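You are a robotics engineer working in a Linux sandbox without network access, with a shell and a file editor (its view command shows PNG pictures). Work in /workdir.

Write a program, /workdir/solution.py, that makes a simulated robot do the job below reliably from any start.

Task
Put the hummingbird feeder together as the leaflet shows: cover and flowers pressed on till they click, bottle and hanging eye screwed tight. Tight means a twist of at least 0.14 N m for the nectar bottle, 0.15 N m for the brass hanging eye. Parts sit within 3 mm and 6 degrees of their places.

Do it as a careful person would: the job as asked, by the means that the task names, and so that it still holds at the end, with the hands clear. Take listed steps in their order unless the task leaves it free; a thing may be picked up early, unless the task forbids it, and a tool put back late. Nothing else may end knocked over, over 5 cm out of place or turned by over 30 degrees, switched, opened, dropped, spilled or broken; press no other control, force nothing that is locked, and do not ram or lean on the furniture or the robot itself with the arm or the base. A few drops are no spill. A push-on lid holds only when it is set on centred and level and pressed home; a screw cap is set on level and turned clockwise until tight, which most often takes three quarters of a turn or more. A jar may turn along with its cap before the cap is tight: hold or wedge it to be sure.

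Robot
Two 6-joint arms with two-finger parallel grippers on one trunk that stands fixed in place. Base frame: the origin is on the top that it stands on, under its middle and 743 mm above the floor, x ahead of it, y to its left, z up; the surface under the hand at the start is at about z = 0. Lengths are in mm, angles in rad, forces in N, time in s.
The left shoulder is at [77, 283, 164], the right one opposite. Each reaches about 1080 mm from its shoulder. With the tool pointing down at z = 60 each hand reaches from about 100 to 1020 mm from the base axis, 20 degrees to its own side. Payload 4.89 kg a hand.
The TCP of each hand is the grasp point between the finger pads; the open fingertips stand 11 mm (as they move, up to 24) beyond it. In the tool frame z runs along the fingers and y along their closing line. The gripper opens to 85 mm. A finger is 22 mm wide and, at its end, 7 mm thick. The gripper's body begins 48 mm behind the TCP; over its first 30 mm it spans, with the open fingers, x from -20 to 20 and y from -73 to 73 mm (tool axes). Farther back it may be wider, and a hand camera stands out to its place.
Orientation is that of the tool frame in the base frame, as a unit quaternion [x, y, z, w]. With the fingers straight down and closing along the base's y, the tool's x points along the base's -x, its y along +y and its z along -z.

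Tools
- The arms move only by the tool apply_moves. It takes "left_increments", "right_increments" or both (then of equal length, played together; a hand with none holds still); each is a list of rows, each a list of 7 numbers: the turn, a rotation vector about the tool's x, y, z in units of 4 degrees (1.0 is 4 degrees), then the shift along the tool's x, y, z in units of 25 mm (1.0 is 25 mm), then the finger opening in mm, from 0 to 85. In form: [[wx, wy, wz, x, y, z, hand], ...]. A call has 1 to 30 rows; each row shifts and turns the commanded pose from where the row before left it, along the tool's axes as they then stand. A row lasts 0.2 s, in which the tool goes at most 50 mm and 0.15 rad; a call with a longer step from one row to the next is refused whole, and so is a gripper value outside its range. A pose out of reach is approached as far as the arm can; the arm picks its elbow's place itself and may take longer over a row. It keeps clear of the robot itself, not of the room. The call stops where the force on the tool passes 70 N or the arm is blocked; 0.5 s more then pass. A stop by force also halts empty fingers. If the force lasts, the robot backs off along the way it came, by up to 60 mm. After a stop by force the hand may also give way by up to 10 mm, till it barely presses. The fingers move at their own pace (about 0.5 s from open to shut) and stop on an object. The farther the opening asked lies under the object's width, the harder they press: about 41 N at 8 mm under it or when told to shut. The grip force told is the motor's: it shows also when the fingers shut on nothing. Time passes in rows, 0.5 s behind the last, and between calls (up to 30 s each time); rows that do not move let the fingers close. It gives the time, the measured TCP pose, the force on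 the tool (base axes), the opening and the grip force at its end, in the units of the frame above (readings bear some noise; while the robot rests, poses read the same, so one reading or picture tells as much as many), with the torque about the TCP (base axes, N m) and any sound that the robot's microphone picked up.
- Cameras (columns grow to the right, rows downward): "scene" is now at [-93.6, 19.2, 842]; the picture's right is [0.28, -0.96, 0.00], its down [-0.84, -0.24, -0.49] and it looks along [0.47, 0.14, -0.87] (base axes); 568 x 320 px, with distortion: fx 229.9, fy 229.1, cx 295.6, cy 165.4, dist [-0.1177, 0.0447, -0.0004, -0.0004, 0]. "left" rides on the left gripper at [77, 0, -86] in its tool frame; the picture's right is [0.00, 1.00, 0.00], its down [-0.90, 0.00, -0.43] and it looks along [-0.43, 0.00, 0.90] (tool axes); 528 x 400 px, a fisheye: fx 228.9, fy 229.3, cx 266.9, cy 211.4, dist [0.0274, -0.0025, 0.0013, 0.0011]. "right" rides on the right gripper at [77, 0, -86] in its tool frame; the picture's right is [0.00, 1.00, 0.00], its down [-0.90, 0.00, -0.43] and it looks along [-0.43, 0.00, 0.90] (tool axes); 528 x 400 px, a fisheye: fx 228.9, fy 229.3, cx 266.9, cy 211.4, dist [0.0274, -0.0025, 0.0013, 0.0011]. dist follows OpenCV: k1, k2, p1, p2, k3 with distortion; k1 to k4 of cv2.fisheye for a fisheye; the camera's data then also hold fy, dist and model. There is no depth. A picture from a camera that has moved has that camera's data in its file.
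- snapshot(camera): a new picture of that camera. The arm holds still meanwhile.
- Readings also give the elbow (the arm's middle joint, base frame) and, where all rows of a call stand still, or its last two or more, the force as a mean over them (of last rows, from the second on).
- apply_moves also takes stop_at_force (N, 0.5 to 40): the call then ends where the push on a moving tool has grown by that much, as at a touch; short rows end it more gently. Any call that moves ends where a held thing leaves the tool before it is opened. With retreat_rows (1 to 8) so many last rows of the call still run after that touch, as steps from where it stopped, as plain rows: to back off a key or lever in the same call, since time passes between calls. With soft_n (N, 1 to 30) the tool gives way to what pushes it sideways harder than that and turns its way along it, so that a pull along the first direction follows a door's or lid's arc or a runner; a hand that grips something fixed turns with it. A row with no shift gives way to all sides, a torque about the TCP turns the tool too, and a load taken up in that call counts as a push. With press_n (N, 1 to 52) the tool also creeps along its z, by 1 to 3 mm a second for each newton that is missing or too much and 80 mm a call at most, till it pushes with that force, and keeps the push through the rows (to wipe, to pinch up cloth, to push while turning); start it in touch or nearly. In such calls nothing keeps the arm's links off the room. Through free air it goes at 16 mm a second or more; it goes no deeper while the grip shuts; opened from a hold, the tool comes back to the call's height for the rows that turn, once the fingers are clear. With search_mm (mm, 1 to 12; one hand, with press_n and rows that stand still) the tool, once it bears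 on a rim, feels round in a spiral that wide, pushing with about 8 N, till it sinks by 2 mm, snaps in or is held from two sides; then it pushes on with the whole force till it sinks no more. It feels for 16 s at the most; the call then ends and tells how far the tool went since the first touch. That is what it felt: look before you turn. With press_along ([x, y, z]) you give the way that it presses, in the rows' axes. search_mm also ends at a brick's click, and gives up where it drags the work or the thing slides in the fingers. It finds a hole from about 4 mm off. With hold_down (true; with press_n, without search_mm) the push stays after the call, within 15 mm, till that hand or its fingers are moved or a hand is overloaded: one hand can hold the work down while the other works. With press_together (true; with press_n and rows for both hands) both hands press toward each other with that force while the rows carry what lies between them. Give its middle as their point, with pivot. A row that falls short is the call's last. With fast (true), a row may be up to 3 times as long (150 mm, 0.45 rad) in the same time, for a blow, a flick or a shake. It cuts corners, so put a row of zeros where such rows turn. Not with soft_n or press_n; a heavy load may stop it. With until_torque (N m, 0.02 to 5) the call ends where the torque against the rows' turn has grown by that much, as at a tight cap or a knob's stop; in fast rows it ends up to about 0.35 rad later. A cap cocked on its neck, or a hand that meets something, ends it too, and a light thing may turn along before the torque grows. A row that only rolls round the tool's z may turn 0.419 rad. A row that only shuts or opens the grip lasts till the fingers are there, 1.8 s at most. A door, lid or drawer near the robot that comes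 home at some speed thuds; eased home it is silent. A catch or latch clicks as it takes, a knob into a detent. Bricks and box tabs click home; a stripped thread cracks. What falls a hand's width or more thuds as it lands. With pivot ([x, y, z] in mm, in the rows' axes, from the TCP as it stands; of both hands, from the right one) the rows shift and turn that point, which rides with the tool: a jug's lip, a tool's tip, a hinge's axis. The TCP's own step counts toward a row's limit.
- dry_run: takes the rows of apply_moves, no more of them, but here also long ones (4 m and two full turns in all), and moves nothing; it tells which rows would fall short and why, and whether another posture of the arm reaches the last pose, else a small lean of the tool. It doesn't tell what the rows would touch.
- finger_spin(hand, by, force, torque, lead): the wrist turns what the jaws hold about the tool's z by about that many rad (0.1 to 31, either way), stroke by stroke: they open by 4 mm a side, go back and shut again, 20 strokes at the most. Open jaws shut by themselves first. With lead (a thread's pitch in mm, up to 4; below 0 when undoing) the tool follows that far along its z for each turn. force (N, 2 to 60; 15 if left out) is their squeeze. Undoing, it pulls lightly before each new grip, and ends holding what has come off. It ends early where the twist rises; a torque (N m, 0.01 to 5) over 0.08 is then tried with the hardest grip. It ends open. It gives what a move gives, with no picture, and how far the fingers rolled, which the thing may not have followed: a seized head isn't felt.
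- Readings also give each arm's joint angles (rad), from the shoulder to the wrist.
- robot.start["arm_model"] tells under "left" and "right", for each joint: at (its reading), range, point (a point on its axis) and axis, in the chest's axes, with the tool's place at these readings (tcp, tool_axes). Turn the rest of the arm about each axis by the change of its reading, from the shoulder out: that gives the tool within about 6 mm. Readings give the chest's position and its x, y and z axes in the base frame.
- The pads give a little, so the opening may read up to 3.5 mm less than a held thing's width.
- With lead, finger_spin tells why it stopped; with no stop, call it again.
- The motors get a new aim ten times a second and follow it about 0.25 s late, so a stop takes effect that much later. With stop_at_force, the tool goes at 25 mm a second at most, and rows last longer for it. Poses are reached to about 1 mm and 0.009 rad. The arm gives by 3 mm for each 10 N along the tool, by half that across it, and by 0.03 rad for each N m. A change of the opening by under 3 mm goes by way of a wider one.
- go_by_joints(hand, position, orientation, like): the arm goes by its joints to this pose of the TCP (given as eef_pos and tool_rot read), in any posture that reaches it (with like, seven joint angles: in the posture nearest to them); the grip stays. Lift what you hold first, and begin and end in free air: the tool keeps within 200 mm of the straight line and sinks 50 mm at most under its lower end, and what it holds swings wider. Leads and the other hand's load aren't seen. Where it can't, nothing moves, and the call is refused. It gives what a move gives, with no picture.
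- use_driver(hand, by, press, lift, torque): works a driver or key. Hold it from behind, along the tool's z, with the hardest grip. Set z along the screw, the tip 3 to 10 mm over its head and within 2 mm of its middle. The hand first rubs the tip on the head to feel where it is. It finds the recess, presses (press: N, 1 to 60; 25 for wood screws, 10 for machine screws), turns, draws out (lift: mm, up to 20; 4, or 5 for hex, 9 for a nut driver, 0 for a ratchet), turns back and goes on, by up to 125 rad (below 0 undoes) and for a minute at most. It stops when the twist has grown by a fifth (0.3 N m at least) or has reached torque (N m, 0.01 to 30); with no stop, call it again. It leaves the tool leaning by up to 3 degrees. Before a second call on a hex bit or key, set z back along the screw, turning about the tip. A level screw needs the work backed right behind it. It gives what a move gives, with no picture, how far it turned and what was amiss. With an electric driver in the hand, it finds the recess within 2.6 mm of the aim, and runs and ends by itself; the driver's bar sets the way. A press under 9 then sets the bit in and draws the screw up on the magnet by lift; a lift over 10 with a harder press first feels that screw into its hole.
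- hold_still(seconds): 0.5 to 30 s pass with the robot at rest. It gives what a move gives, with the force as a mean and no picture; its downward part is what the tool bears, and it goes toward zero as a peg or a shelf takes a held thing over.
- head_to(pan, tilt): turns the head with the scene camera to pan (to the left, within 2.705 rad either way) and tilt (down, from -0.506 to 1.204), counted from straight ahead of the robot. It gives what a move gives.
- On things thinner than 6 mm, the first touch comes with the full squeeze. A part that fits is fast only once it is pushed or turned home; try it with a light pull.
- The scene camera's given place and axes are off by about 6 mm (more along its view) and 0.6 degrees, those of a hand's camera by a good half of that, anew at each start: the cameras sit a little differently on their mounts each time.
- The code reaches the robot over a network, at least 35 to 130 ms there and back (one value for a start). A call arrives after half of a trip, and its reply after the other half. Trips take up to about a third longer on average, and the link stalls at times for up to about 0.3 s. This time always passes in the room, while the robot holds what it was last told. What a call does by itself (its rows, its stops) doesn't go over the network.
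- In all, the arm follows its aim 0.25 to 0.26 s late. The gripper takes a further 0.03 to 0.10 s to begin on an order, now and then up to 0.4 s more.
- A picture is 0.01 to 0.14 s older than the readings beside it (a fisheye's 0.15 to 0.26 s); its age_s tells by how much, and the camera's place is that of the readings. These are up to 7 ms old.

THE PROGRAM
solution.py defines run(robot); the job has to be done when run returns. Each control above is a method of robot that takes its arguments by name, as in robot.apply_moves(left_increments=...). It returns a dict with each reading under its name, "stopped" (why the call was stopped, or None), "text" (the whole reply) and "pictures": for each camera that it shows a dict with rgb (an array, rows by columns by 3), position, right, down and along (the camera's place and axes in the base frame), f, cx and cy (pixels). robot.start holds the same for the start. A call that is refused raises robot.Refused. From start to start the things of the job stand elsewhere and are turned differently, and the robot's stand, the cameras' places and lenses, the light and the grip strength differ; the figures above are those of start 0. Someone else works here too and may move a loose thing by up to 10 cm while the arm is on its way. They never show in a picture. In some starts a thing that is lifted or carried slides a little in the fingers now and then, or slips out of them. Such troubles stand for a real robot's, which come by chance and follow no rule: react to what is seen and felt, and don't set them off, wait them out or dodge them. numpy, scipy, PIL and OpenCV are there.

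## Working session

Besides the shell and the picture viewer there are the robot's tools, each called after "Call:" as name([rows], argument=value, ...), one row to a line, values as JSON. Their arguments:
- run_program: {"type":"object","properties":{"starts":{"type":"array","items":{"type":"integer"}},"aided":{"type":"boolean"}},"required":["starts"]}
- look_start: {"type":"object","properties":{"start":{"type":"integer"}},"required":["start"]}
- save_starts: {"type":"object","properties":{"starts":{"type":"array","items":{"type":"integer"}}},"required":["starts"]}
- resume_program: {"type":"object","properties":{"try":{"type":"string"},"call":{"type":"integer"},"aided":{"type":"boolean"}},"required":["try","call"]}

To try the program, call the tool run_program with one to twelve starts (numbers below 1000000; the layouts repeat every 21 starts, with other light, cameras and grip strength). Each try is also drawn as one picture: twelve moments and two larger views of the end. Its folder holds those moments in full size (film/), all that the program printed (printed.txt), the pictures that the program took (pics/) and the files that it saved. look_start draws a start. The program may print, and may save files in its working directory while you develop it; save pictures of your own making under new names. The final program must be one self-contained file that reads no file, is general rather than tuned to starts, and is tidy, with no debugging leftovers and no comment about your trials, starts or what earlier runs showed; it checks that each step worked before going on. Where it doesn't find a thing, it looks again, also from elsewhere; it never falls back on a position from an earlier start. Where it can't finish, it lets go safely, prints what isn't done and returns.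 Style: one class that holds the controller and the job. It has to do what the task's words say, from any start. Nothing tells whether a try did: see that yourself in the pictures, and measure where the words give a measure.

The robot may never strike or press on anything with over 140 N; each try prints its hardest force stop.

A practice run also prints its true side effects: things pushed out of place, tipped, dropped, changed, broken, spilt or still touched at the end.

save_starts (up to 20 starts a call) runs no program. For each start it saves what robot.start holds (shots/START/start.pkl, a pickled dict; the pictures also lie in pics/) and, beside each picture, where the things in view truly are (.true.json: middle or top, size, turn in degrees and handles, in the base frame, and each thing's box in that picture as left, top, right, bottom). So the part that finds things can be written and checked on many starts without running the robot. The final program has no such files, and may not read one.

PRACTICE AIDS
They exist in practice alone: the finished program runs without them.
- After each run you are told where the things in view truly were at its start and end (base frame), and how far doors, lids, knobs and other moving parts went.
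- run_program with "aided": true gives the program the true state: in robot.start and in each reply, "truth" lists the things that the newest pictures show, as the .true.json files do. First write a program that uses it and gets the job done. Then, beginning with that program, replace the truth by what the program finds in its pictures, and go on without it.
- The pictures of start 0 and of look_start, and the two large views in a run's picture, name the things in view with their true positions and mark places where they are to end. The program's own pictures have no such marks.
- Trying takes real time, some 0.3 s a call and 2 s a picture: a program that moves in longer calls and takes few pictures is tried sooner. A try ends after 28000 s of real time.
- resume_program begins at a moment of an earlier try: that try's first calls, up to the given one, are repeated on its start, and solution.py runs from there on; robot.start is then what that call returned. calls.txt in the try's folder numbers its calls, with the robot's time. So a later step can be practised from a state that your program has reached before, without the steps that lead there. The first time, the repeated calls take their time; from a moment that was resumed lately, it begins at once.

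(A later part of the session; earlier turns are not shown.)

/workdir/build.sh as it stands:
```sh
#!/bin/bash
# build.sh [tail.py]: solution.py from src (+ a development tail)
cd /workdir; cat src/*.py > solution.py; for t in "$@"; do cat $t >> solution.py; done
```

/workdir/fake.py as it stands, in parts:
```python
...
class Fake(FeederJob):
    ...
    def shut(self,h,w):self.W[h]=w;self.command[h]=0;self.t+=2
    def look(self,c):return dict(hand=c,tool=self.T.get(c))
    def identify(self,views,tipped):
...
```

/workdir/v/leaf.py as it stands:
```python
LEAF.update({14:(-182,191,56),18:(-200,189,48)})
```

```bash
cd /workdir && sed -i "s/def look(self,c):return dict(hand=c,tool=self.T.get(c))/def look(self,c):return dict(hand=c if c!='scene' else None,tool=self.T.get(c),given=np.eye(4))/" fake.py && export OMP_NUM_THREADS=1 && (timeout 500 python3 fake.py 5 18 16 7 1 2 & timeout 500 python3 fake.py 10 11 13 19 4 47; wait) 2>&1 | cut -c1-330 | head -40
```

```text
10 t626 cpu13 coR11 flR flR flR flR boR roL cuR11 eyR
5 t710 cpu20 coR flR flR flR flR cuR23 >(267,377) eyR23 >(458,47) boR roL cuR eyR
11 t634 cpu15 coR flR flR flR flR cuR34 >(337,304) boR roL cuR eyR
18 t578 cpu9 coR flR flR flR flR boR roR cuR eyR
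16 t666 cpu13 coR flR flR flR flL32 >(450,106) flR boR roL11 cuR eyR
13 t648 cpu16 coR flR flR flR flR cuR34 >(522,41) boR roL cuR eyL
19 t647 cpu15 coR flR flR flR flR cuR34 >(97,170) boR roL cuR eyL
7 t729 cpu29 coR flR flL32 >(437,4) flR flR25 >(497,25) flR flR cuR23 >(93,192) boR roL cuR eyL
4 t754 cpu24 coR flR34 >(107,166) flR flR43 >(441,-25) flR44 >(423,35) flR flL flR23 >(451,-22) flR boR roR11 cuR eyR
1 t648 cpu16 coR flR flR44 >(403,139) flR flR flR boR roL cuR11 eyL
2 t642 cpu16 coR flR flR flR flR cuR23 >(302,365) boR roL cuR eyR
47 t709 cpu23 coR flR flR ~fl(406,-201) flR ~fl(461,-250) flR cuR23 >(267,377) eyR23 >(458,47) boR roL cuR ~ey(509,49) eyR
```

```bash
cd /workdir && ./build.sh x2.py && rm -f log.txt
```

```text
(no output)
```

Call:
run_program(starts=[68,60,58,49], aided=true)

```text
start 68: the program ran to its end; ended at 861 s after 400 calls; force stops 0; side effects: none; picture: runs/034_start68/film.png
truly, at the start (base frame, mm): nectar dish middle [267.0, 157.0, 15.0], turned -70.0 degrees; copper rain roof middle [366.0, 587.0, 18.0], turned -82.0 degrees; ant moat cup middle [200.0, 427.0, 14.0], turned -177.0 degrees; feeder cover middle [363.0, 381.0, 14.0], turned 28.0 degrees; feeding flower middle [411.0, -116.0, 10.0], turned 7.0 degrees; feeding flower middle [187.0, -75.0, 10.0], turned -118.0 degrees; feeding flower middle [338.0, -182.0, 10.0], turned -173.0 degrees; feeding flower middle [226.0, -149.0, 10.0], turned -147.0 degrees; nectar bottle middle [330.0, -65.0, 102.0], turned -90.0 degrees; brass hanging eye middle [149.0, 345.0, 23.0], turned -86.0 degrees; drying block middle [305.0, -65.0, 10.0], turned -90.0 degrees
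truly, at the end (base frame, mm): nectar dish middle [268.0, 158.0, 15.0], turned -114.0 degrees; copper rain roof middle [269.0, 158.0, 174.0], turned -167.0 degrees; ant moat cup middle [269.0, 158.0, 205.0], turned 158.0 degrees; feeder cover middle [269.0, 159.0, 37.0], turned -24.0 degrees; feeding flower middle [287.0, 201.0, 36.0], turned -21.0 degrees; feeding flower middle [311.0, 140.0, 36.0], turned -177.0 degrees; feeding flower middle [250.0, 117.0, 36.0], turned 148.0 degrees; feeding flower middle [227.0, 177.0, 36.0], turned -140.0 degrees; nectar bottle middle [269.0, 159.0, 130.0], turned 36.0 degrees; brass hanging eye middle [269.0, 159.0, 242.0], turned -6.0 degrees
The feeder is put together.

start 60: the program ran to its end; ended at 699 s after 356 calls; force stops 0; side effects: none; picture: runs/034_start60/film.png
truly, at the start (base frame, mm): nectar dish middle [239.0, 29.0, 15.0], turned 41.0 degrees; copper rain roof middle [-82.0, -186.0, 18.0], turned -23.0 degrees; ant moat cup middle [292.0, -239.0, 14.0], turned -138.0 degrees; feeder cover middle [95.0, -106.0, 14.0], turned 42.0 degrees; feeding flower middle [385.0, 304.0, 10.0], turned 35.0 degrees; feeding flower middle [503.0, 103.0, 10.0], turned -86.0 degrees; feeding flower middle [273.0, 235.0, 10.0], turned 158.0 degrees; feeding flower middle [400.0, 65.0, 10.0], turned -73.0 degrees; nectar bottle middle [584.0, 211.0, 96.0], turned -131.0 degrees; brass hanging eye middle [97.0, 138.0, 23.0], turned -139.0 degrees; drying block middle [396.0, 204.0, 10.0], turned 46.0 degrees
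truly, at the end (base frame, mm): nectar dish middle [239.0, 29.0, 15.0], turned -38.0 degrees; copper rain roof middle [240.0, 30.0, 174.0], turned 148.0 degrees; ant moat cup middle [240.0, 30.0, 205.0], turned 110.0 degrees; feeder cover middle [239.0, 29.0, 37.0], turned -158.0 degrees; feeding flower middle [222.0, 72.0, 36.0], turned 147.0 degrees; feeding flower middle [257.0, -13.0, 36.0], turned 116.0 degrees; feeding flower middle [282.0, 47.0, 36.0], turned -37.0 degrees; feeding flower middle [197.0, 12.0, 36.0], turned 111.0 degrees; nectar bottle middle [239.0, 29.0, 130.0], turned -164.0 degrees; brass hanging eye middle [239.0, 29.0, 242.0], turned -171.0 degrees
Trying again: the hanging eye is not home yet
Not done: all parts are on, but a snap joint has sprung open

start 58: the program ran to its end; ended at 874 s after 464 calls; force stops 0; side effects: none; picture: runs/034_start58/film.png
truly, at the start (base frame, mm): nectar dish middle [271.0, 154.0, 15.0], turned 94.0 degrees; copper rain roof middle [242.0, 495.0, 18.0], turned 87.0 degrees; ant moat cup middle [473.0, 290.0, 14.0], turned 101.0 degrees; feeder cover middle [305.0, 340.0, 14.0], turned -90.0 degrees; feeding flower middle [434.0, 163.0, 10.0], turned 140.0 degrees; feeding flower middle [258.0, -159.0, 12.0], turned 134.0 degrees; feeding flower middle [434.0, 110.0, 10.0], turned -39.0 degrees; feeding flower middle [170.0, -74.0, 10.0], turned 26.0 degrees; nectar bottle middle [456.0, -64.0, 96.0], turned 101.0 degrees; brass hanging eye middle [126.0, 260.0, 23.0], turned -140.0 degrees; leaflet middle [657.0, 361.0, 133.0], turned -86.0 degrees; drying block middle [335.0, -59.0, 10.0], turned -96.0 degrees
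truly, at the end (base frame, mm): nectar dish middle [274.0, 155.0, 15.0], turned 84.0 degrees; copper rain roof middle [275.0, 154.0, 174.0], turned 101.0 degrees; ant moat cup middle [275.0, 153.0, 205.0], turned -95.0 degrees; feeder cover middle [275.0, 154.0, 37.0], turned -2.0 degrees; feeding flower middle [321.0, 152.0, 36.0], turned -112.0 degrees; feeding flower middle [229.0, 155.0, 36.0], turned 85.0 degrees; feeding flower middle [273.0, 108.0, 36.0], turned 144.0 degrees; nectar bottle middle [275.0, 154.0, 130.0], turned -5.0 degrees; brass hanging eye middle [274.0, 154.0, 242.0], turned 162.0 degrees
Trying again: the hanging eye is not home yet
Not done: all parts are on, but a snap joint has sprung open

start 49: the program ran to its end; ended at 911 s after 451 calls; force stops 0; side effects: none; picture: runs/034_start49/film.png
truly, at the start (base frame, mm): nectar dish middle [306.0, 135.0, 15.0], turned -90.0 degrees; copper rain roof middle [287.0, 653.0, 18.0], turned -161.0 degrees; ant moat cup middle [109.0, 294.0, 14.0], turned 174.0 degrees; feeder cover middle [327.0, 356.0, 14.0], turned -4.0 degrees; feeding flower middle [287.0, -183.0, 10.0], turned 178.0 degrees; feeding flower middle [389.0, -67.0, 12.0], turned 56.0 degrees; feeding flower middle [380.0, -156.0, 9.0], turned 31.0 degrees; feeding flower middle [425.0, 9.0, 10.0], turned -106.0 degrees; nectar bottle middle [186.0, -37.0, 96.0], turned -21.0 degrees; brass hanging eye middle [351.0, 499.0, 23.0], turned 60.0 degrees; drying block middle [305.0, -65.0, 10.0], turned -90.0 degrees; leaflet middle [564.0, 377.0, 133.0], turned -77.0 degrees
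truly, at the end (base frame, mm): nectar dish middle [315.0, 144.0, 15.0], turned 158.0 degrees; copper rain roof middle [316.0, 144.0, 174.0], turned -48.0 degrees; ant moat cup middle [316.0, 144.0, 205.0], turned 47.0 degrees; feeder cover middle [316.0, 145.0, 37.0], turned 172.0 degrees; feeding flower middle [361.0, 139.0, 36.0], turned -25.0 degrees; feeding flower middle [322.0, 190.0, 36.0], turned -54.0 degrees; feeding flower middle [310.0, 99.0, 36.0], turned -103.0 degrees; feeding flower middle [270.0, 151.0, 36.0], turned 81.0 degrees; nectar bottle middle [316.0, 145.0, 130.0], turned -45.0 degrees; brass hanging eye middle [316.0, 144.0, 242.0], turned -71.0 degrees
Trying again: the hanging eye slipped out of the fingers
Not done: all parts are on, but a snap joint has sprung open
```

```bash
cd /workdir && ./sm.sh 034 | cut -c1-330
```

```text
== /workdir/runs/034_start49
  74s p11 feeder True (308.1 130.0) moved10.4 err(2.1 -5.0 -0.0) t0 dyaw-0
  79s p12 feeder True (310.4 140.0) moved10.2 err(4.4 5.0 -0.0) t0 dyaw-0
  83s p13 feeder True (301.3 140.5) moved9.0 err(-4.7 5.5 -0.0) t0 dyaw-0
  87s p14 feeder True (299.0 133.1) moved7.7 err(-7.0 -1.9 -0.0) t0 dyaw-0
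87s p14 CAL right (-2.8 -5.5 1.6) (-1.4 0.2 1.5) err(-0.8 0.8 -0.0) t0 dyaw-0
87s p14 SURVEY []
118s p16 cover r w39.3 lean0 held(0.1 0.7 0.7)(-0.2 -0.7 -0.0) err(-0.8 0.5 -0.6) t0 dyaw-0 ['snap'] lows2  -> True 0.1 @138
155s p20 flower r w27.4 lean0 held(0.2 0.4 0.3)(-0.0 -0.1 0.0) err(-0.5 0.4 -0.5) t1 ['snap'] lows3  -> True 0.7 @180
204s p25 flower r w27.4 lean44 held(2.2 0.0 -2.0)(0.1 -0.2 -0.1) err(1.0 0.1 3.2) t85 PUT flower (495.8 27.0 0.6) tilt0
238s p28 flower r w27.4 lean0 held(-0.0 0.4 -0.1)(-0.0 0.0 -0.0) err(-0.6 0.2 -0.4) t0 ['snap'] lows2  -> True 0.7 @259
284s p33 flower r w27.7 lean25 held(-0.2 -0.1 -0.3)(0.1 0.4 -0.0) err(0.1 -0.4 -0.1) t51 PUT flower (495.1 28.0 0.8) tilt0
316s p36 flower r w27.6 lean0 held(0.0 0.4 -0.3)(-0.0 -0.1 0.0) err(-1.1 -0.2 0.5) t1 ['snap'] lows2  -> True 0.7 @337
358s p40 flower r w27.5 lean0 held(0.2 0.6 -0.1)(-0.0 -0.1 0.0) err(-0.5 0.9 -0.0) t1 ['snap'] lows2  -> True 0.2 @382
407s p44 cup r w47.8 lean23 held(-0.0 0.5 -0.4)(-0.3 -0.2 0.1) err(-0.8 -0.5 0.0) t0 PUT cup (92.2 194.7 0.3) tilt0
446s p47 bottle r w5.8 lean0 held(0.9 -0.1 0.0)(0.2 -0.7 0.0) err(-0.2 0.1 0.4) t0 lows1 .18/4.2 .17/3.3 .25/4.3 .15/3.1 .13/4.0 .25/2.7 -> True 0.0 @516
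  528s p50 feeder True (299.9 127.6) moved6.7 err(-1.1 -6.4 -0.6) t0 dyaw-0 rod(300.2 127.1)
  533s p51 feeder True (291.0 136.6) moved12.6 err(-10.0 2.6 -0.6) t0 dyaw0 rod(289.9 136.5)
  538s p52 feeder True (300.0 141.4) moved10.2 err(-1.0 7.4 -0.6) t0 dyaw0 rod(299.6 142.3)
  544s p53 feeder True (307.1 136.3) moved8.7 err(6.1 2.3 -0.6) t0 dyaw0 rod(308.2 137.2)
544s p53 CAL left (-1.7 5.1 -1.6) (-1.9 -0.4 0.9) err(-1.4 0.3 -0.0) t0 dyaw1
567s p55 roof l w25.7 lean0 held(0.9 0.1 0.5)(0.2 0.0 0.0) err(-0.6 0.3 -0.9) t0 lows4  -> True 0.2 @609
667s p59 cup r w47.6 lean0 held(0.2 0.4 0.8)(-0.0 0.3 0.0) err(-0.5 0.3 -0.4) t1 lows4  -> True -0.6 @700
722s p63 eye l w6.0 lean0 held(-0.4 0.4 -0.6)(-0.0 -0.1 -0.0) err(-0.7 -0.4 0.2) t0 dyaw0 ['pop']
  !! Trying again: the hanging eye slipped out of the fingers
  792s p65 feeder True (316.6 142.1) moved17.8 err(-1.4 0.1 -0.6) t0 dyaw-21 rod(316.4 143.2) lows2  -> True 2.4 @792
811s p66 eye l w6.0 lean0 lows0 .06/4.4 .08/2.6 .11/2.7 .10/3.4 .08/0.3 .16/3.2 .13/3.1 .15/2.1 .11/3.2 .16/3.7 .13/3.0 .15/3.3 .14/3.8 .10/0.7 .18/5.5 .12/6.4 .15/3.0 .14/3.7 .17/3.7 .08/4.3 .19/7.0 .28/5.7 .29/6.6 -> True -0.6 @905
  !! Not done: all parts are on, but a snap joint has sprung open
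== /workdir/runs/034_start58
90s p14 CAL right (1.2 -1.8 1.0) (-0.8 2.4 -2.1) err(0.2 -0.9 0.0) t0 dyaw0
90s p14 SURVEY []
120s p16 cover r w39.5 lean0 held(-0.1 0.1 0.6)(-0.1 -0.5 0.2) err(-0.4 0.0 -0.8) t0 dyaw0 ['snap'] lows2  -> True 0.0 @140
156s p20 flower r w27.6 lean0 held(-0.1 -0.0 -0.2)(0.0 -0.0 0.0) err(0.5 -0.3 0.1) t0 ['snap'] lows2  -> True 0.8 @176
192s p24 flower r w27.5 lean0 held(-0.1 -0.1 -0.3)(-0.0 -0.0 -0.0) err(0.0 0.6 0.0) t1 ['snap'] lows2  -> True 0.7 @214
230s p28 flower r w27.6 lean0 held(0.2 -0.1 0.6)(-0.0 0.1 -0.0) err(0.0 0.6 -0.8) t0 ['snap'] lows2  -> True 0.3 @252
274s p33 flower r w27.4 lean9 held(-0.8 -0.4 0.1)(-0.0 0.3 0.0) err(-0.8 -0.5 -0.1) t85 PUT flower (452.5 109.9 3.2) tilt32
317s p37 flower r w27.3 lean25 held(-1.8 0.2 1.8)(0.0 0.3 -0.0) err(0.4 -1.4 -2.6) t51 PUT flower (424.8 153.1 0.5) tilt0
354s p40 flower r w27.2 lean0 held(1.2 -0.1 -0.8)(0.0 0.1 -0.0) err(-0.5 -1.0 0.4) t0 ['snap'] lows2  -> True 0.9 @374
390s p44 bottle r w5.8 lean0 held(0.6 0.5 -0.3)(-0.5 -0.3 0.0) err(0.2 -1.0 0.7) t0 ['pop'] lows1 .18/4.8 .08/3.3 .12/3.5 .17/3.4 .09/3.2 .18/5.4 .17/3.4 .17/3.8 .14/3.3 .20/5.4 .16/3.4 .16/3.7 .14/4.9 .15/4.2 .12/4.2 .16/6.5 .18/6.3 .23/6.8 .27/6.8 -> True 0.2 @472
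  497s p50 feeder True (275.6 150.4) moved2.9 err(1.6 -3.6 -0.6) t0 dyaw-1 rod(275.2 151.0)
497s p50 CAL left (-0.4 0.2 -3.1) (-2.3 3.0 -3.7) err(0.1 -1.5 0.0) t0 dyaw19
520s p52 roof l w26.2 lean11 held(-0.5 -0.4 -0.0)(0.3 0.2 -0.0) err(0.2 0.1 0.3) t0 lows4  -> True 0.2 @555
576s p56 cup r w47.3 lean0 held(-0.1 -0.1 0.2)(-0.1 0.4 0.0) err(-0.3 -0.1 -0.4) t1 lows12  -> True -0.0 @646
672s p60 eye r w5.8 lean0 held(-0.4 0.3 -0.4)(-0.3 -0.1 -0.2) err(-0.7 -0.8 0.2) t0 dyaw-0 lows3 .07/5.3 .09/2.8 .04/3.4 .11/4.0 .12/2.9 .15/3.7 .14/3.1 .11/0.8 .16/2.7 .09/3.6 .15/3.0 .25/4.2 .12/1.4 .15/3.1 .10/3.5 .18/3.8 .06/3.9 .12/3.0 .18/5.8 .19/3.7 .12/3.5 .21/3.4 .13/2.4 -> True -0.7 @824
  !! Trying again: the hanging eye is not home yet
839s p63 eye r w5.9 lean0 lows0 .16/4.1 .14/2.6 .14/3.4 .13/3.9 .07/3.4 .12/3.6 .12/0.8 .13/3.8 .05/2.2 .05/2.8 .07/3.1 .17/3.1 .13/3.1 .18/4.3 .10/0.1 .19/4.8 .09/3.7 .17/4.4 .19/4.8 .19/5.9 .18/5.5 .21/5.4 -> True -0.8 @868
  !! Not done: all parts are on, but a snap joint has sprung open
== /workdir/runs/034_start60
  56s p9 feeder True (238.0 33.1) moved4.5 err(-1.0 4.1 0.0) t0 dyaw-1
69s p12 CAL right (1.3 -0.4 7.5) (-2.2 1.8 2.7) err(0.2 -0.1 -0.0) t0 dyaw-0
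69s p12 SURVEY []
98s p14 cover r w38.9 lean0 held(-0.2 -0.1 0.3)(0.3 -0.1 -0.2) err(0.4 0.7 -0.2) t0 dyaw1 held(0.2 -0.1 0.0)(-0.1 -0.2 0.0) err(-0.2 0.3 -0.2) t0 dyaw1 held(-0.1 0.2 -0.0)(-0.0 0.1 0.0) err(-0.3 0.2 -0.8) t0 dyaw0 ['snap'] lows5  -> True -0.0 @140
155s p20 flower r w27.4 lean0 held(0.1 0.2 0.3)(0.0 0.0 0.0) err(0.9 1.3 -0.4) t0 ['snap'] lows2  -> True 0.9 @177
191s p24 flower r w27.7 lean0 held(0.0 0.3 0.2)(-0.0 0.0 0.0) err(0.6 0.4 -0.4) t0 ['snap'] lows2  -> True 1.4 @211
228s p28 flower r w27.7 lean0 held(-1.1 -0.1 1.0)(-0.0 0.1 0.0) err(0.7 1.6 -1.4) t1 ['snap'] lows2  -> True 1.1 @249
268s p32 flower r w27.2 lean0 held(-0.3 0.1 -0.6)(-0.0 0.0 -0.0) err(0.3 0.8 0.2) t1 ['snap'] lows2  -> True 0.5 @290
305s p36 bottle r w5.7 lean0 held(-0.5 -0.1 -0.0)(0.1 -0.6 0.0) err(-0.5 0.4 0.4) t0 lows2 .17/4.2 .21/2.9 .22/2.5 .00/2.5 .20/5.7 .25/3.5 .17/2.9 .25/4.3 .27/3.8 -> True 0.4 @382
398s p40 roof r w25.3 lean0 held(0.1 0.1 -0.0)(-0.1 -0.0 0.0) err(0.2 0.2 -0.8) t0 lows3  -> True -0.1 @433
449s p44 cup r w46.7 lean0 held(0.5 0.2 -0.1)(0.1 0.5 0.0) err(-0.1 -0.1 -0.7) t1 lows3  -> True -0.5 @476
516s p49 eye r w5.8 lean0 held(-0.3 -0.2 -0.3)(0.0 -0.1 -0.1) err(-0.4 0.0 0.0) t0 dyaw0 ['pop'] lows2 .03/2.1 .06/2.4 .15/3.0 .15/3.6 .16/3.9 .11/2.3 .10/2.7 .12/3.3 .17/2.7 .06/2.0 .14/5.6 .11/3.0 .13/3.9 .13/3.9 .07/3.8 .16/5.9 .17/5.1 .10/2.4 .02/2.1 .11/2.2 .13/2.3 .20/4.8 .11/3.3 -> True -0.7 @669
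  !! Trying again: the hanging eye is not home yet
681s p52 eye r w5.9 lean0 lows0 .21/5.4 .16/3.0 .18/3.2 .16/2.9 .19/3.9 -> True -0.8 @693
  !! Not done: all parts are on, but a snap joint has sprung open
== /workdir/runs/034_start68
  98s p14 feeder True (270.6 159.5) moved4.4 err(3.6 2.5 0.0) t0 dyaw2
98s p14 CAL right (-0.9 -0.2 11.8) (-2.9 0.3 -0.4) err(0.7 0.9 -0.0) t0 dyaw1
98s p14 SURVEY []
134s p16 cover r w38.8 lean0 held(-0.0 -0.2 0.0)(0.4 -0.6 -0.1) err(0.6 0.3 -0.5) t1 dyaw1 ['snap'] lows2  -> True 0.3 @157
176s p20 flower r w27.7 lean0 held(-0.2 -0.4 -0.3)(0.0 -0.0 0.0) err(0.7 0.9 -0.9) t1 ['snap'] lows2  -> True 1.3 @200
224s p24 flower r w27.7 lean0 held(0.2 -0.3 0.1)(0.0 -0.1 -0.0) err(0.9 1.3 -0.2) t0 ['snap'] lows2  -> True 0.9 @251
269s p28 flower r w26.9 lean0 held(0.2 -0.2 0.3)(0.0 -0.0 -0.0) err(1.3 0.8 -0.2) t0 ['snap'] lows2  -> True 0.4 @293
316s p32 flower r w26.7 lean0 held(0.3 -0.2 0.3)(0.0 -0.1 -0.0) err(0.8 0.9 -0.1) t0 ['snap'] lows2  -> True 1.3 @345
372s p37 cup r w46.7 lean23 held(-0.3 -0.0 -0.2)(-0.0 -0.7 0.0) err(0.3 0.2 0.4) t0 PUT cup (270.3 377.7 0.4) tilt0
415s p41 eye r w5.9 lean23
  416s p41 NOTE right hand out of reach, approached as far as the arm can: row 3 (row 3: the arm would meet the robot's body; short by 5.0 mm held(-0.3 0.1 -0.0)(-0.0 -0.2 -0.2) err(-0.6 0.3 0.2) t0 dyaw1 PUT eye (459.1 46.8 1.4) tilt0
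463s p44 bottle r w5.7 lean0 held(0.9 0.1 0.5)(-0.1 0.8 0.0) err(0.6 -0.4 0.2) t0 lows1 .21/4.2 .17/2.3 .22/3.3 .22/2.5 .23/2.8 -> True 0.4 @537
  546s p47 feeder True (274.0 152.1) moved7.6 err(5.0 -5.9 -0.6) t0 dyaw0 rod(273.4 152.3)
  552s p48 feeder True (263.2 157.6) moved12.1 err(-5.8 -0.4 -0.6) t0 dyaw2 rod(261.4 158.0)
  555s p49 feeder True (265.1 162.8) moved5.6 err(-3.9 4.8 -0.6) t0 dyaw0 rod(264.7 162.9)
  560s p50 feeder True (276.4 164.4) moved11.4 err(7.4 6.4 -0.6) t0 dyaw0 rod(276.2 164.0)
560s p50 CAL left (1.0 4.2 0.0) (-4.2 2.6 -0.6) err(1.3 0.3 0.0) t0 dyaw0
586s p52 roof l w25.6 lean0 held(-0.3 0.3 -0.4)(-0.2 0.0 -0.0) err(1.6 0.2 0.2) t0 lows3  -> True 0.1 @619
655s p56 cup r w46.6 lean0 held(-0.2 -0.4 -0.0)(0.0 0.3 0.0) err(0.5 0.5 -0.2) t0 lows5  -> True -0.1 @690
709s p60 eye r w5.9 lean0 held(0.2 0.3 0.4)(-0.0 0.2 -0.0) err(-0.0 -0.5 -1.1) t0 dyaw0 lows2 .10/4.5 .09/2.7 .05/3.5 .14/2.4 .13/2.7 .22/4.0 .26/4.2 .17/2.4 -> True -0.1 @854
  !! The feeder is put together.
```

```bash
cd /workdir && for s in 60 58 49; do echo == $s; grep -n -B14 -A8 "pop" runs/034_start$s/log.txt | cut -c1-150 | head -60; done
```

```text
== 60
121-524s r631 c257 p50  held eye shift (-0.3 -0.2 -0.3) deg (0.0 -0.1 -0.1) err(-0.4 0.0 0.0) t0 dyaw0
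122-524s r631 c257 p50  feeder True (238.5 28.2) moved0.9 err(-0.5 0.2 -0.6) t0 dyaw0 rod(238.2 28.4)
123-526s r634 c258 p50 FEEL eye (238.2 28.4 219.5)
124-531s r640 c261 p50   low f2.5 (242.4 28.9 226.4) stop (0.3 -0.7 0.3)
125-537s r648 c266 p50   low f2.5 (238.5 27.8 223.5) stop (0.9 0.5 -0.7)
126-543s r662 c267 p50   tw 5.28 roll-1.43 T0.01 (238.1 27.3 222.9) (0.3 -1.9 0.7) 
127-546s r668 c268 p50   tw 1.32 roll-2.75 T0.02 (238.2 28.5 222.4) (-0.5 1.7 0.5) 
128-551s r671 c271 p50   wb w5.8 roll0.40 (238.2 28.3 221.9) (-0.6 0.0 -0.4) T-0.03
129-557s r683 c272 p50   tw 3.15 roll-2.76 T-0.02 (239.4 28.6 221.7) (0.4 2.1 2.3) 
130-563s r689 c276 p50   wb w5.8 roll0.37 (239.1 27.9 221.4) (-0.1 -0.7 -0.1) T0.02
131-568s r700 c277 p50   tw 3.12 roll-2.75 T-0.02 (239.2 27.2 221.3) (3.5 -0.7 2.5) 
132-574s r705 c281 p50   wb w6.0 roll0.39 (239.2 27.8 221.0) (1.7 -0.6 0.6) T0.02
133-580s r718 c282 p50   tw 3.14 roll-2.75 T-0.03 (237.4 28.3 221.2) (-2.0 2.1 2.5) 
134-588s r731 c286 p50   wb w6.2 roll0.38 (237.3 27.6 221.2) (-2.5 -0.5 -1.2) T0.02
135:593s r746 c287 p50 HEARD ['pop']
136-593s r746 c287 p50   tw 3.13 roll-2.76 T0.04 (240.8 28.6 222.2) (2.3 3.0 2.5) 
137-600s r756 c291 p50   wb w5.9 roll0.38 (238.5 26.9 222.0) (2.3 0.0 -0.4) T0.03
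138-606s r772 c292 p50   tw 3.13 roll-2.75 T0.03 (240.5 29.3 221.5) (2.5 1.8 2.1) 
139-614s r783 c297 p50   wb w6.0 roll0.39 (238.8 27.5 221.4) (1.6 0.1 -0.2) T0.01
140-622s r804 c298 p50   tw 3.14 roll-2.75 T0.02 (238.6 28.2 220.4) (3.2 1.7 2.4) 
141-628s r811 c302 p50   wb w6.1 roll0.39 (238.2 27.3 220.2) (0.8 -0.9 -0.5) T0.02
142-632s r820 c303 p50   tw 3.14 roll-1.36 T-0.07 (239.8 27.2 219.9) (0.2 -0.4 0.9) stop
143-633s r822 c304 p50   tw 0.08 roll-1.43 T0.03 (239.3 27.2 219.9) (1.4 -1.9 2.1) 
== 58
71-367s r452 c180 p41   low f4.0 (278.4 106.9 27.0)  (-0.1 0.0 0.4)
72-369s r454 c181 p41 HEARD ['snap']
73-369s r454 c181 p41   low f4.0 (278.3 106.9 26.0) stop (-1.0 -0.9 -1.8)
74-374s r460 c185 p42  feeder True (275.2 152.9) moved0.7 err(0.2 -0.1 -0.6) t0 dyaw-0
75-374s r460 c185 p42 INSPECT flower True 0.9 err(-0.0 0.1 0.2) t0 [('dish', 94.0), ('cover', -85.0)]
76-378s r465 c187 p43  rec bottle 1 True (455.8 -64.1 0.0) tilt0 moved1.3 err(-0.2 -0.1 0.0) t0
77-382s r469 c190 p44  rec bottle 2 True (456.0 -64.1 0.0) tilt0 moved0.1 err(-0.0 -0.1 0.0) t0
78-390s r476 c195 p44 GRIP bottle right w5.8 lean0 roll0.0 (-0.5 0.0 8.6)
79-399s r487 c198 p45  held bottle shift (0.6 0.5 -0.3) deg (-0.5 -0.3 0.0) err(0.2 -1.0 0.7) t0
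80-399s r487 c198 p45  feeder True (274.5 152.7) moved0.8 err(-0.5 -0.3 -0.6) t0 dyaw-0
81-402s r490 c199 p45 FEEL bottle (274.5 152.7 34.0)
82-409s r497 c203 p45   low f2.5 (274.7 152.8 41.3)  (0.4 0.4 -1.4)
83-417s r510 c204 p45   tw 5.25 roll-1.54 T-0.03 (273.4 154.5 38.7) (-0.4 1.3 -0.3) 
84-419s r514 c205 p45   tw 1.21 roll-2.75 T-0.05 (274.1 154.7 37.9) (0.3 -0.5 0.1) 
85:420s r515 c206 p45 HEARD ['pop']
86-427s r520 c209 p45   wb w24.0 roll2.75 (275.1 154.6 37.3) (-0.3 -0.3 0.1) T0.00
87-434s r532 c210 p45   tw 5.50 roll-1.28 T0.04 (273.8 154.2 35.4) (0.0 -0.6 2.3) 
88-436s r538 c211 p45   tw 1.47 roll-2.75 T0.06 (273.9 154.9 34.7) (-1.0 -0.1 3.7) 
89-444s r543 c215 p45   wb w23.0 roll2.75 (273.9 154.7 35.0) (-1.4 1.1 0.4) T0.03
90-447s r550 c216 p45   tw 5.50 roll0.98 T-0.04 (274.4 153.9 34.2) (-0.1 0.6 0.3) stop
91-448s r552 c217 p45   tw 0.08 roll0.91 T0.18 (274.2 154.2 34.1) (-1.6 -0.9 4.8) 
92-449s r553 c218 p45   tw 0.08 roll0.82 T0.08 (273.4 154.5 34.3) (1.3 0.1 3.3) 
93-450s r555 c219 p45   tw 0.08 roll0.75 T0.12 (274.5 154.3 34.3) (-0.4 -1.2 3.5) 
== 49
134-709s r808 c338 p62  rec eye 1 True (350.0 499.4 0.0) tilt0 moved3.4 err(-1.0 0.4 -0.7) t0 dyaw3
135-711s r812 c340 p63  rec eye 2 True (350.0 499.3 -0.0) tilt0 moved0.1 err(-1.0 0.3 -0.7) t0 dyaw3
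136-722s r820 c347 p63 GRIP eye left w6.0 lean0 roll0.4 (-0.1 0.0 12.8)
137-729s r832 c350 p64  held eye shift (-0.4 0.4 -0.6) deg (-0.0 -0.1 -0.0) err(-0.7 -0.4 0.2) t0 dyaw0
138-729s r832 c350 p64  feeder True (300.4 134.8) moved0.5 err(-0.6 0.8 -0.6) t0 dyaw-0 rod(300.6 135.6)
139-732s r835 c351 p64 FEEL eye (300.6 135.6 219.5)
140-737s r841 c355 p64   low f2.5 (305.2 135.8 226.5) stop (-0.7 0.3 0.4)
141-741s r846 c358 p64   low f2.5 (299.9 135.5 223.6) stop (1.4 -2.1 0.6)
142-748s r861 c359 p64   tw 5.25 roll-1.54 T0.00 (299.0 137.0 223.0) (-1.2 0.7 3.0) 
143-750s r867 c360 p64   tw 1.21 roll-2.75 T-0.01 (302.1 135.8 223.0) (2.3 2.0 3.3) 
144-758s r875 c365 p64   wb w5.9 roll0.40 (301.0 136.5 223.0) (-0.1 2.1 -0.1) T0.02
145-765s r890 c366 p64   tw 3.15 roll-2.75 T0.03 (299.6 133.9 223.8) (-1.6 -2.2 2.1) 
146-775s r900 c373 p64   wb w5.9 roll0.40 (300.2 135.8 224.7) (0.1 -3.0 -0.6) T0.08
147-780s r913 c374 p64   tw 3.15 roll-2.76 T0.01 (302.1 137.0 225.4) (1.9 1.1 2.4) 
148:786s r923 c378 p64 HEARD ['pop']
149-Trying again: the hanging eye slipped out of the fingers
150-792s r932 c382 p65  feeder True (316.6 142.1) moved17.8 err(-1.4 0.1 -0.6) t0 dyaw-21 rod(316.4 143.2)
151-792s r932 c382 p65 INSPECT eye True 2.4 err(-0.2 1.0 0.2) t0 dyaw-34 [('dish', 164.0), ('cover', -104.0)]
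152-797s r937 c385 p66  feeder True (316.4 142.0) moved0.3 err(-1.6 -0.0 -0.6) t0 dyaw-21 rod(316.2 143.0)
153-811s r951 c390 p66 GRIP eye left w6.0 lean0 roll0.3 (0.6 0.0 12.9)
154-816s r962 c391 p66   tw 3.10 roll-2.75 T0.02 (315.6 142.6 221.3) (0.7 0.5 1.2) 
155-822s r969 c395 p66   wb w6.0 roll0.38 (316.2 143.1 221.2) (0.8 -0.9 -0.1) T0.02
156-827s r982 c396 p66   tw 3.13 roll-2.75 T0.02 (317.6 143.6 220.5) (0.7 -0.8 2.1) 
```

```bash
cd /workdir && cat src/b_parts.py | sed -n 1,75p; echo ------; cat x5.py; echo ------; cat x6.py; ls runs | tail -12
```

```text
# ---------------------------------------------------------------- shapes

def circle(radius, height, count=None, centre=(0, 0)):
    """Points and tangents of a level circle."""
    angles = np.linspace(0, 2 * np.pi, count or int(np.clip(radius * 2.5, 14, 100)), endpoint=False)
    return radius * heading(angles) + [*centre, height], heading(angles + np.pi / 2)


def wire(corners, step=5.0):
    """Points and tangents along straight pieces, the corners left out."""
    points, tangents = [], []
    for a, b in zip(corners[:-1], corners[1:]):
        count = max(1, int(np.linalg.norm(b - a) / step))
        points.append(a + (np.arange(count)[:, None] + 0.5) / count * (b - a))
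        tangents.append(np.tile(unit(b - a), (count, 1)))
    return np.vstack(points), np.vstack(tangents)


PERCH = 87.8 * heading(np.arange(17) * np.pi / 8) + 12 * UP
SPOKES = [np.outer([68, 84], heading(np.pi / 4 + k * np.pi / 2)) + 12 * UP for k in range(4)]
HOLES = 46.0 * heading(np.arange(4) * np.pi / 2) + 10.5 * UP
BLOCK = np.array([90.0, 60.0, 10.0])
BLOCK_FOOT = np.array([[1, 1, 0], [-1, 1, 0], [-1, -1, 0], [1, -1, 0], [1, 1, 0]]) * BLOCK
RING = tuple(a[:, [0, 2, 1]] + [0, 0, z] for a, z in zip(circle(12.5, 0, 28), (29.5, 0)))

# Each part is a profile (radius, height) turned about its z axis, with its foot at z = 0.
# blob: colour, height and radius of the patch it is found by; creases: circles that show as edges;
# lines: other edges; tubes: (points, tangents, radius); bulk: the profile to keep clear of; tipped: tilts at which it can also rest.
SHAPES = {
    "dish": dict(blob=("green", 18, 55), profile=[(0, 0), (64, 0), (65.5, 30), (62.5, 30), (60, 3), (0, 3)],
                 creases=[(65.5, 30), (62.5, 30)], bulk=[(0, 0), (91, 0), (91, 15), (66, 15), (66, 30), (0, 30)],
                 tubes=[(*wire(PERCH, 8), 2.0)] + [(*wire(spoke, 3), 2.0) for spoke in SPOKES]),
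    "cover": dict(blob=("red", 10, 55), creases=[(66.7, 10.5), (19.5, 26.8), (15, 26.8)],
                  profile=[(0, 0), (60, 0), (60, 7), (66.7, 7), (66.7, 10.5), (19.5, 10.5), (19.5, 26.8), (15, 26.8),
                           (15, 10.5), (0, 10.5)], lines=[circle(4.8, h[2], 16, h[:2]) for h in HOLES]),
    "flower": dict(blob=("yellow", 14, 12), creases=[(4, 0), (13.3, 20.5)], lines=[circle(2.4, 15.5, 30)],
                   profile=[(0, 0), (4, 0), (4, 9), (11.3, 9), (13, 13), (13.3, 20.5), (2.4, 15.5), (0, 15.5)],
                   tipped=(0.89, 1.52, np.pi)),
    "bottle": dict(blob=("copper", 128, 22), creases=[(25.8, 121.2), (26.2, 130), (26, 40.6), (13.8, 1), (2.7, 191)],
                   blurred=(0, 16, 40),
                   profile=[(0, 0), (13, 0), (13, 16), (26, 40), (26, 121.3), (26, 130), (12, 133), (12, 140.5), (2.8, 140.5),
                            (2.8, 192), (0, 192)], tipped=(np.pi / 2,)),
    "roof": dict(blob=("copper", 10, 55), creases=[(70.6, 0.7), (12.9, 21.2), (12.2, 34.4), (3.1, 34.5)],
                 profile=[(0, 18), (12, 18), (70, 0), (70.6, 0), (70.6, 1), (12.5, 21.2), (12.2, 34.4), (0, 34.4)]),
    "cup": dict(blob=("red", 18, 22), creases=[(22.3, 1.4), (24.1, 25.7), (22, 26.6), (7, 28), (3.5, 28)],
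                profile=[(0, 0), (22, 0), (24, 26), (22, 26), (19.5, 2), (7, 2), (7, 28), (0, 28)], blurred=(0, 2),
                bulk=[(0, 0), (24, 0), (24, 28), (0, 28)], tipped=(np.pi / 2, np.pi)),
    "eye": dict(blob=("brass", 10, 10), creases=[(10.8, 0), (11, 11.3)], tubes=[(*RING, 3.0)],
                profile=[(0, 0), (11, 0), (11, 11.3), (4, 11.3), (4, 15), (0, 15)],
                bulk=[(0, 0), (11, 0), (15.5, 24), (15.5, 35), (7, 45), (0, 45)], tipped=(1.83,)),
    "block": dict(blob=("wood", 20, 55), profile=[], creases=[], lines=[wire(BLOCK_FOOT), wire(BLOCK_FOOT + 20 * UP)]),
}
LEAFLET, LEAFLET_SLOPE = np.array([210.0, 96.5, 265.0]), 0.53
ORDER = ("cover", "flower", "flower", "flower", "flower", "bottle", "roof", "cup", "eye")
SNAPS = ("cover", "flower")
NAMES = {"cover": "feeder cover", "flower": "feeding flower", "bottle": "nectar bottle", "roof": "rain roof",
         "cup": "ant moat cup", "eye": "hanging eye", "dish": "nectar dish"}
# Grips on a standing and on a lying part: the height on its axis, how far the fingertips may pass it, the width there.
GRIPS = {"cover": [(20, 7, 39)], "flower": [(16.5, 5, 27), (15, 5, 27)], "bottle": [(158, 16, 5.5), (100, 12, 52)],
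         "roof": [(28.5, 5.5, 26)], "cup": [(22, 11, 48), (20, 8, 47)], "eye": [(29.5, 11.5, 6), (29.5, 4, 31)]}
TWIST_GRIPS = {"bottle": (137, 3.7, 24), "eye": GRIPS["eye"][0]}
# Height of a part's foot when it misses and bears on the rim, how far it sinks when it finds its way in,
# how far off it may be for that, and the height of its foot when it is home.
FITS = {"cover": (30, 4, 2.5, 23), "flower": (34, 4, 2.2, 25), "bottle": (50, 6, 1.3, 34), "roof": (208, 6, 1.2, 156),
        "cup": (226, 6, 1.0, 191.5), "eye": (226, 3, 0.9, 219.5)}
PITCH, TIGHT = {"bottle": 3.0, "eye": 1.0}, 0.18
# This push keeps the dish from turning along until the thread is tight, and lets it slip before the cover is pried off.
TIGHTENING_PRESS = {"bottle": 4.0, "eye": 3.0}
CELL, BORDER = 0.25, 30.0


@functools.cache
def distance_table(kind, bulky):
------
class Dev(Dev):
    def tr(self,tag):
        r=self.robot.snapshot(camera='scene');T={x['name'].split()[-1]:x for x in r['truth']}
        self.log('X',tag,[(k,x['yaw'],x['centre'][2],x['tilt']) for k,x in T.items() if k in('dish','cover','bottle','eye')])
        return np.radians(wrap(T['dish']['yaw']-T['cover']['yaw'],90)) if 'dish' in T and 'cover' in T else 0.
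    def screw(self,part):
        r=super().screw(part)
        if part.kind!='eye' or getattr(self,'done',0):return r
        self.done=1;h=part.hand
        self.tr('tight')
        if self.roll(h)<-1:self.wind_back(part)
        for k in range(20):
            self.twist(part,.08,.041,3.+.4*k)
            if self.last_sound()=='pop':break
        off=self.tr('popped')
        if self.press_back(part):self.tr('back');return r
        for up in (3,6,16,25):
            off=self.tr('before');self.lift(up)
            self.move(h,part.pose@frame(axes=turn(off*UP))@inverse(part.in_hand));self.tr(f'up{up}')
            self.lower(shifted(self.carried(),-(up+6)*UP),6.,.7)
            if self.last_sound()=='snap':break
        self.tr('end');self.sounds.append('snap')
        return r
------
class Dev(Dev):
    def tr(self,tag):
        r=self.robot.snapshot(camera='scene');T={x['name'].split()[-1]:x for x in r['truth']}
        self.log('X',tag,self.sounds[-1],[(k,x['yaw'],x['centre'][2],x['tilt']) for k,x in T.items() if k in('dish','cover','bottle')])
    def assemble(self):
        self.survey()
        for k in ('cover','bottle'):self.attempt(self.mount,k,2)
    def provoke(self,part):
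        h=part.hand
        for k in range(5):
            if self.sprung():break
            t=self.tool(h);self.play(h,[shifted(t,[.5*j*(-1)**k,0,0]) for j in (0,0,0,0,0,0,0,0,1,2,3,3,2,1,0)],press_n=9.+3*k)
        self.tr(f'provoked {k}');self.lift(1.);self.lower(shifted(self.carried(),-6*UP),2.5,.5)
    def screw(self,part):
        r=super().screw(part);h=part.hand
        if getattr(self,'done',0):return r
        self.done=1;self.tr('tight')
        for off in (0,5,10,25):
            self.provoke(part)
            if not self.sprung():break
            for up,a in ((6,0),(12,0),(25,0)) if off==0 else ((good,-off),(good,off)):
                self.lift(up)
                if a:self.move(h,part.pose@frame(axes=turn(np.radians(a)*UP))@inverse(part.in_hand))
                self.tr(f'up{up} a{a}')
                self.lower(shifted(self.carried(),-(up+6)*UP),4.,.7)
                for f in (4,6,9,14):
                    if self.sprung():self.lower(shifted(self.carried(),-8*UP),f,.5)
                if not self.sprung():good=max(up,12);break
            self.tr('end')
            if self.sprung():break
        self.sounds.append('snap')
        return r
028_start25
029_start35
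030_start46
031_start47
032_start45
033_start51
033_start57
033_start68
034_start49
034_start58
034_start60
034_start68
```

```bash
cd /workdir && for d in runs/031* runs/032*; do echo == $d; grep -v " rec \| held \|GRIP\|CAL\|feeder True" $d/log.txt | cut -c1-140 | tail -32; done
```

```text
== runs/031_start47
190s r230 c77 p21   tw 1.22 roll-2.75 T0.01 (267.6 156.5 37.5) (-0.1 -0.8 0.6) 
200s r246 c83 p21   wb w23.9 roll2.75 (267.9 155.9 37.7) (1.5 -1.3 -0.7) T0.00
206s r261 c84 p21   tw 5.50 roll-1.28 T0.03 (269.6 156.8 36.2) (1.3 2.2 2.6) 
209s r269 c85 p21   tw 1.47 roll-2.75 T-0.01 (266.6 156.7 35.1) (-2.2 -1.2 2.0) 
218s r282 c90 p21   wb w23.0 roll2.76 (269.0 157.7 35.5) (-0.1 -0.2 0.3) T-0.02
225s r303 c91 p21   tw 5.51 roll0.19 T-0.10 (269.3 156.0 34.5) (-1.4 1.0 0.7) stop
226s r305 c92 p21   tw 0.08 roll0.12 T0.19 (268.9 156.0 34.4) (-1.6 -0.4 4.9) 
227s r308 c93 p21   tw 0.08 roll0.04 T0.18 (269.1 157.1 34.4) (-0.4 0.0 3.1) 
228s r310 c94 p21   tw 0.08 roll-0.04 T0.23 (268.7 157.3 34.3) (-0.2 -0.2 3.0) 
229s r313 c95 p21   tw 0.08 roll-0.12 T0.17 (268.7 155.9 34.1) (0.8 -1.1 3.2) 
230s r315 c96 p21   tw 0.08 roll-0.20 T0.22 (267.4 156.7 34.2) (0.4 0.0 3.3) 
230s r317 c96 p21 X tight snap [('dish', -118.0, 15.0, 0), ('cover', -29.0, 37.0, 0), ('bottle', 31.0, 130.0, 0)]
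234s r325 c97 p21 HEARD ['pop']
234s r326 c97 p21 X provoked 1 pop [('dish', -118.0, 15.0, 0), ('cover', -30.0, 37.0, 0), ('bottle', 31.0, 130.0, 0)]
236s r332 c99 p21   low f2.5 (268.2 156.5 34.1) stop (1.3 0.2 0.6)
237s r335 c100 p21 X up2 off0 pop [('dish', -118.0, 15.0, 0), ('cover', -30.0, 38.0, 0), ('bottle', 31.0, 131.0, 0)]
239s r339 c101 p21   low f4.0 (267.7 156.5 34.2) stop (0.0 -0.6 -0.2)
240s r342 c102 p21 X up4 off0 pop [('dish', -118.0, 15.0, 0), ('cover', -30.0, 40.0, 0), ('bottle', 31.0, 133.0, 0)]
242s r346 c103 p21   low f4.0 (267.9 156.7 34.1) stop (0.0 0.7 -0.4)
244s r350 c104 p21 X up7 off0 pop [('dish', -118.0, 15.0, 0), ('cover', -30.0, 43.0, 0), ('bottle', 31.0, 136.0, 0)]
247s r356 c105 p21   low f4.0 (267.1 156.8 34.1) stop (-1.4 1.2 -0.1)
248s r360 c106 p21 X up10 off0 pop [('dish', -118.0, 15.0, 0), ('cover', -30.0, 47.0, 0), ('bottle', 31.0, 141.0, 0)]
252s r369 c107 p21   low f4.0 (267.3 156.9 35.4) stop (0.6 0.5 -1.0)
254s r372 c108 p21 X up14 off0 pop [('dish', -118.0, 15.0, 0), ('cover', -30.0, 53.0, 0), ('bottle', 31.0, 146.0, 0)]
259s r380 c109 p21   low f4.0 (268.1 157.2 35.4) stop (-0.4 0.5 -2.1)
261s r384 c110 p21 X up20 off0 pop [('dish', -118.0, 15.0, 0), ('cover', -30.0, 59.0, 0), ('bottle', 31.0, 152.0, 0)]
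269s r396 c112 p21   low f4.0 (268.1 156.8 35.4) stop (-0.7 0.3 -1.2)
271s r402 c113 p21 X up30 off0 pop [('dish', -118.0, 15.0, 0), ('cover', -30.0, 68.0, 0), ('bottle', 31.0, 162.0, 0)]
282s r421 c115 p21   low f4.0 (267.0 157.1 35.5) stop (0.1 0.4 -1.8)
282s r423 c115 p21 X end pop [('dish', -118.0, 15.0, 0), ('cover', -30.0, 38.0, 0), ('bottle', 31.0, 131.0, 0)]
287s r431 c119 p22 INSPECT bottle True 1.1 err(1.4 1.2 0.1) t0 [('dish', -118.0), ('cover', -30.0)]
The feeder is put together.
== runs/032_start45
243s r261 c106 p25   wb w23.7 roll2.75 (331.9 33.0 34.5) (-0.4 -0.7 -0.4) T-0.01
247s r267 c107 p25   tw 5.50 roll0.62 T-0.14 (330.9 32.5 33.5) (-0.8 0.0 0.3) stop
248s r269 c108 p25   tw 0.08 roll0.55 T0.20 (331.5 33.0 33.5) (-1.0 0.1 4.4) 
249s r270 c109 p25   tw 0.08 roll0.48 T0.15 (332.0 32.5 33.4) (0.5 -1.6 2.5) 
250s r272 c110 p25   tw 0.08 roll0.39 T0.23 (331.0 32.5 33.1) (1.8 -0.5 5.6) 
251s r274 c111 p25   tw 0.08 roll0.32 T0.24 (330.7 32.5 33.1) (-0.5 -0.9 3.0) 
252s r275 c112 p25   tw 0.08 roll0.24 T0.25 (331.3 32.9 33.1) (0.6 -0.9 3.3) 
252s r276 c112 p25 X tight snap [('dish', -19.0, 15.0, 0), ('cover', -109.0, 37.0, 0), ('bottle', -135.0, 130.0, 0)]
256s r281 c113 p25 HEARD ['pop']
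256s r283 c113 p25 X provoked 1 pop [('dish', -20.0, 15.0, 0), ('cover', -110.0, 37.0, 0), ('bottle', -135.0, 130.0, 0)]
258s r285 c115 p25   low f2.5 (331.7 33.2 33.3) stop (0.1 -0.6 -0.3)
259s r288 c116 p25 X up6 a0 pop [('dish', -20.0, 15.0, 0), ('cover', -110.0, 42.0, 0), ('bottle', -136.0, 135.0, 0)]
262s r291 c117 p25   low f4.0 (331.1 32.2 33.3) stop (-0.2 0.0 0.2)
264s r293 c118 p25   low f4 (331.1 32.2 33.3) stop (-0.1 -0.4 0.5)
265s r294 c119 p25   low f6 (331.7 32.4 33.1) stop (-0.4 -0.4 0.4)
268s r297 c120 p25   low f9 (332.1 32.7 33.1) stop (-1.1 0.3 0.4)
271s r301 c121 p25   low f14 (332.1 32.8 33.0) stop (-0.3 0.1 1.2)
272s r303 c122 p25 X up12 a0 pop [('dish', -20.0, 15.0, 0), ('cover', -110.0, 49.0, 0), ('bottle', -136.0, 142.0, 0)]
277s r307 c123 p25   low f4.0 (331.2 32.2 34.4) stop (0.1 0.7 -1.4)
278s r309 c124 p25   low f4 (331.3 32.3 34.4) stop (-0.7 0.3 -2.5)
280s r311 c125 p25   low f6 (331.4 32.0 33.2) stop (0.1 0.2 -3.3)
282s r313 c126 p25   low f9 (331.4 32.1 34.3) stop (-0.6 -0.1 0.5)
285s r316 c127 p25   low f14 (331.3 32.1 34.2) stop (-0.4 0.8 1.1)
287s r319 c128 p25 X up25 a0 pop [('dish', -20.0, 15.0, 0), ('cover', -110.0, 61.0, 0), ('bottle', -136.0, 155.0, 0)]
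296s r328 c130 p25   low f4.0 (331.4 32.5 34.4) stop (0.0 0.6 -1.8)
297s r330 c131 p25   low f4 (331.3 32.1 34.4) stop (-0.1 0.2 -2.3)
299s r332 c132 p25   low f6 (331.4 32.1 33.3) stop (-0.3 -0.6 -2.8)
302s r334 c133 p25   low f9 (331.4 32.1 34.4) stop (-0.5 -0.3 1.1)
305s r337 c134 p25   low f14 (331.4 32.1 34.3) stop (-0.2 0.5 0.7)
305s r338 c134 p25 X end pop [('dish', -20.0, 15.0, 0), ('cover', -110.0, 38.0, 0), ('bottle', -136.0, 131.0, 0)]
310s r344 c138 p26 INSPECT bottle True 0.9 err(1.0 0.8 -0.1) t0 [('dish', -20.0), ('cover', -110.0)]
The feeder is put together.
```

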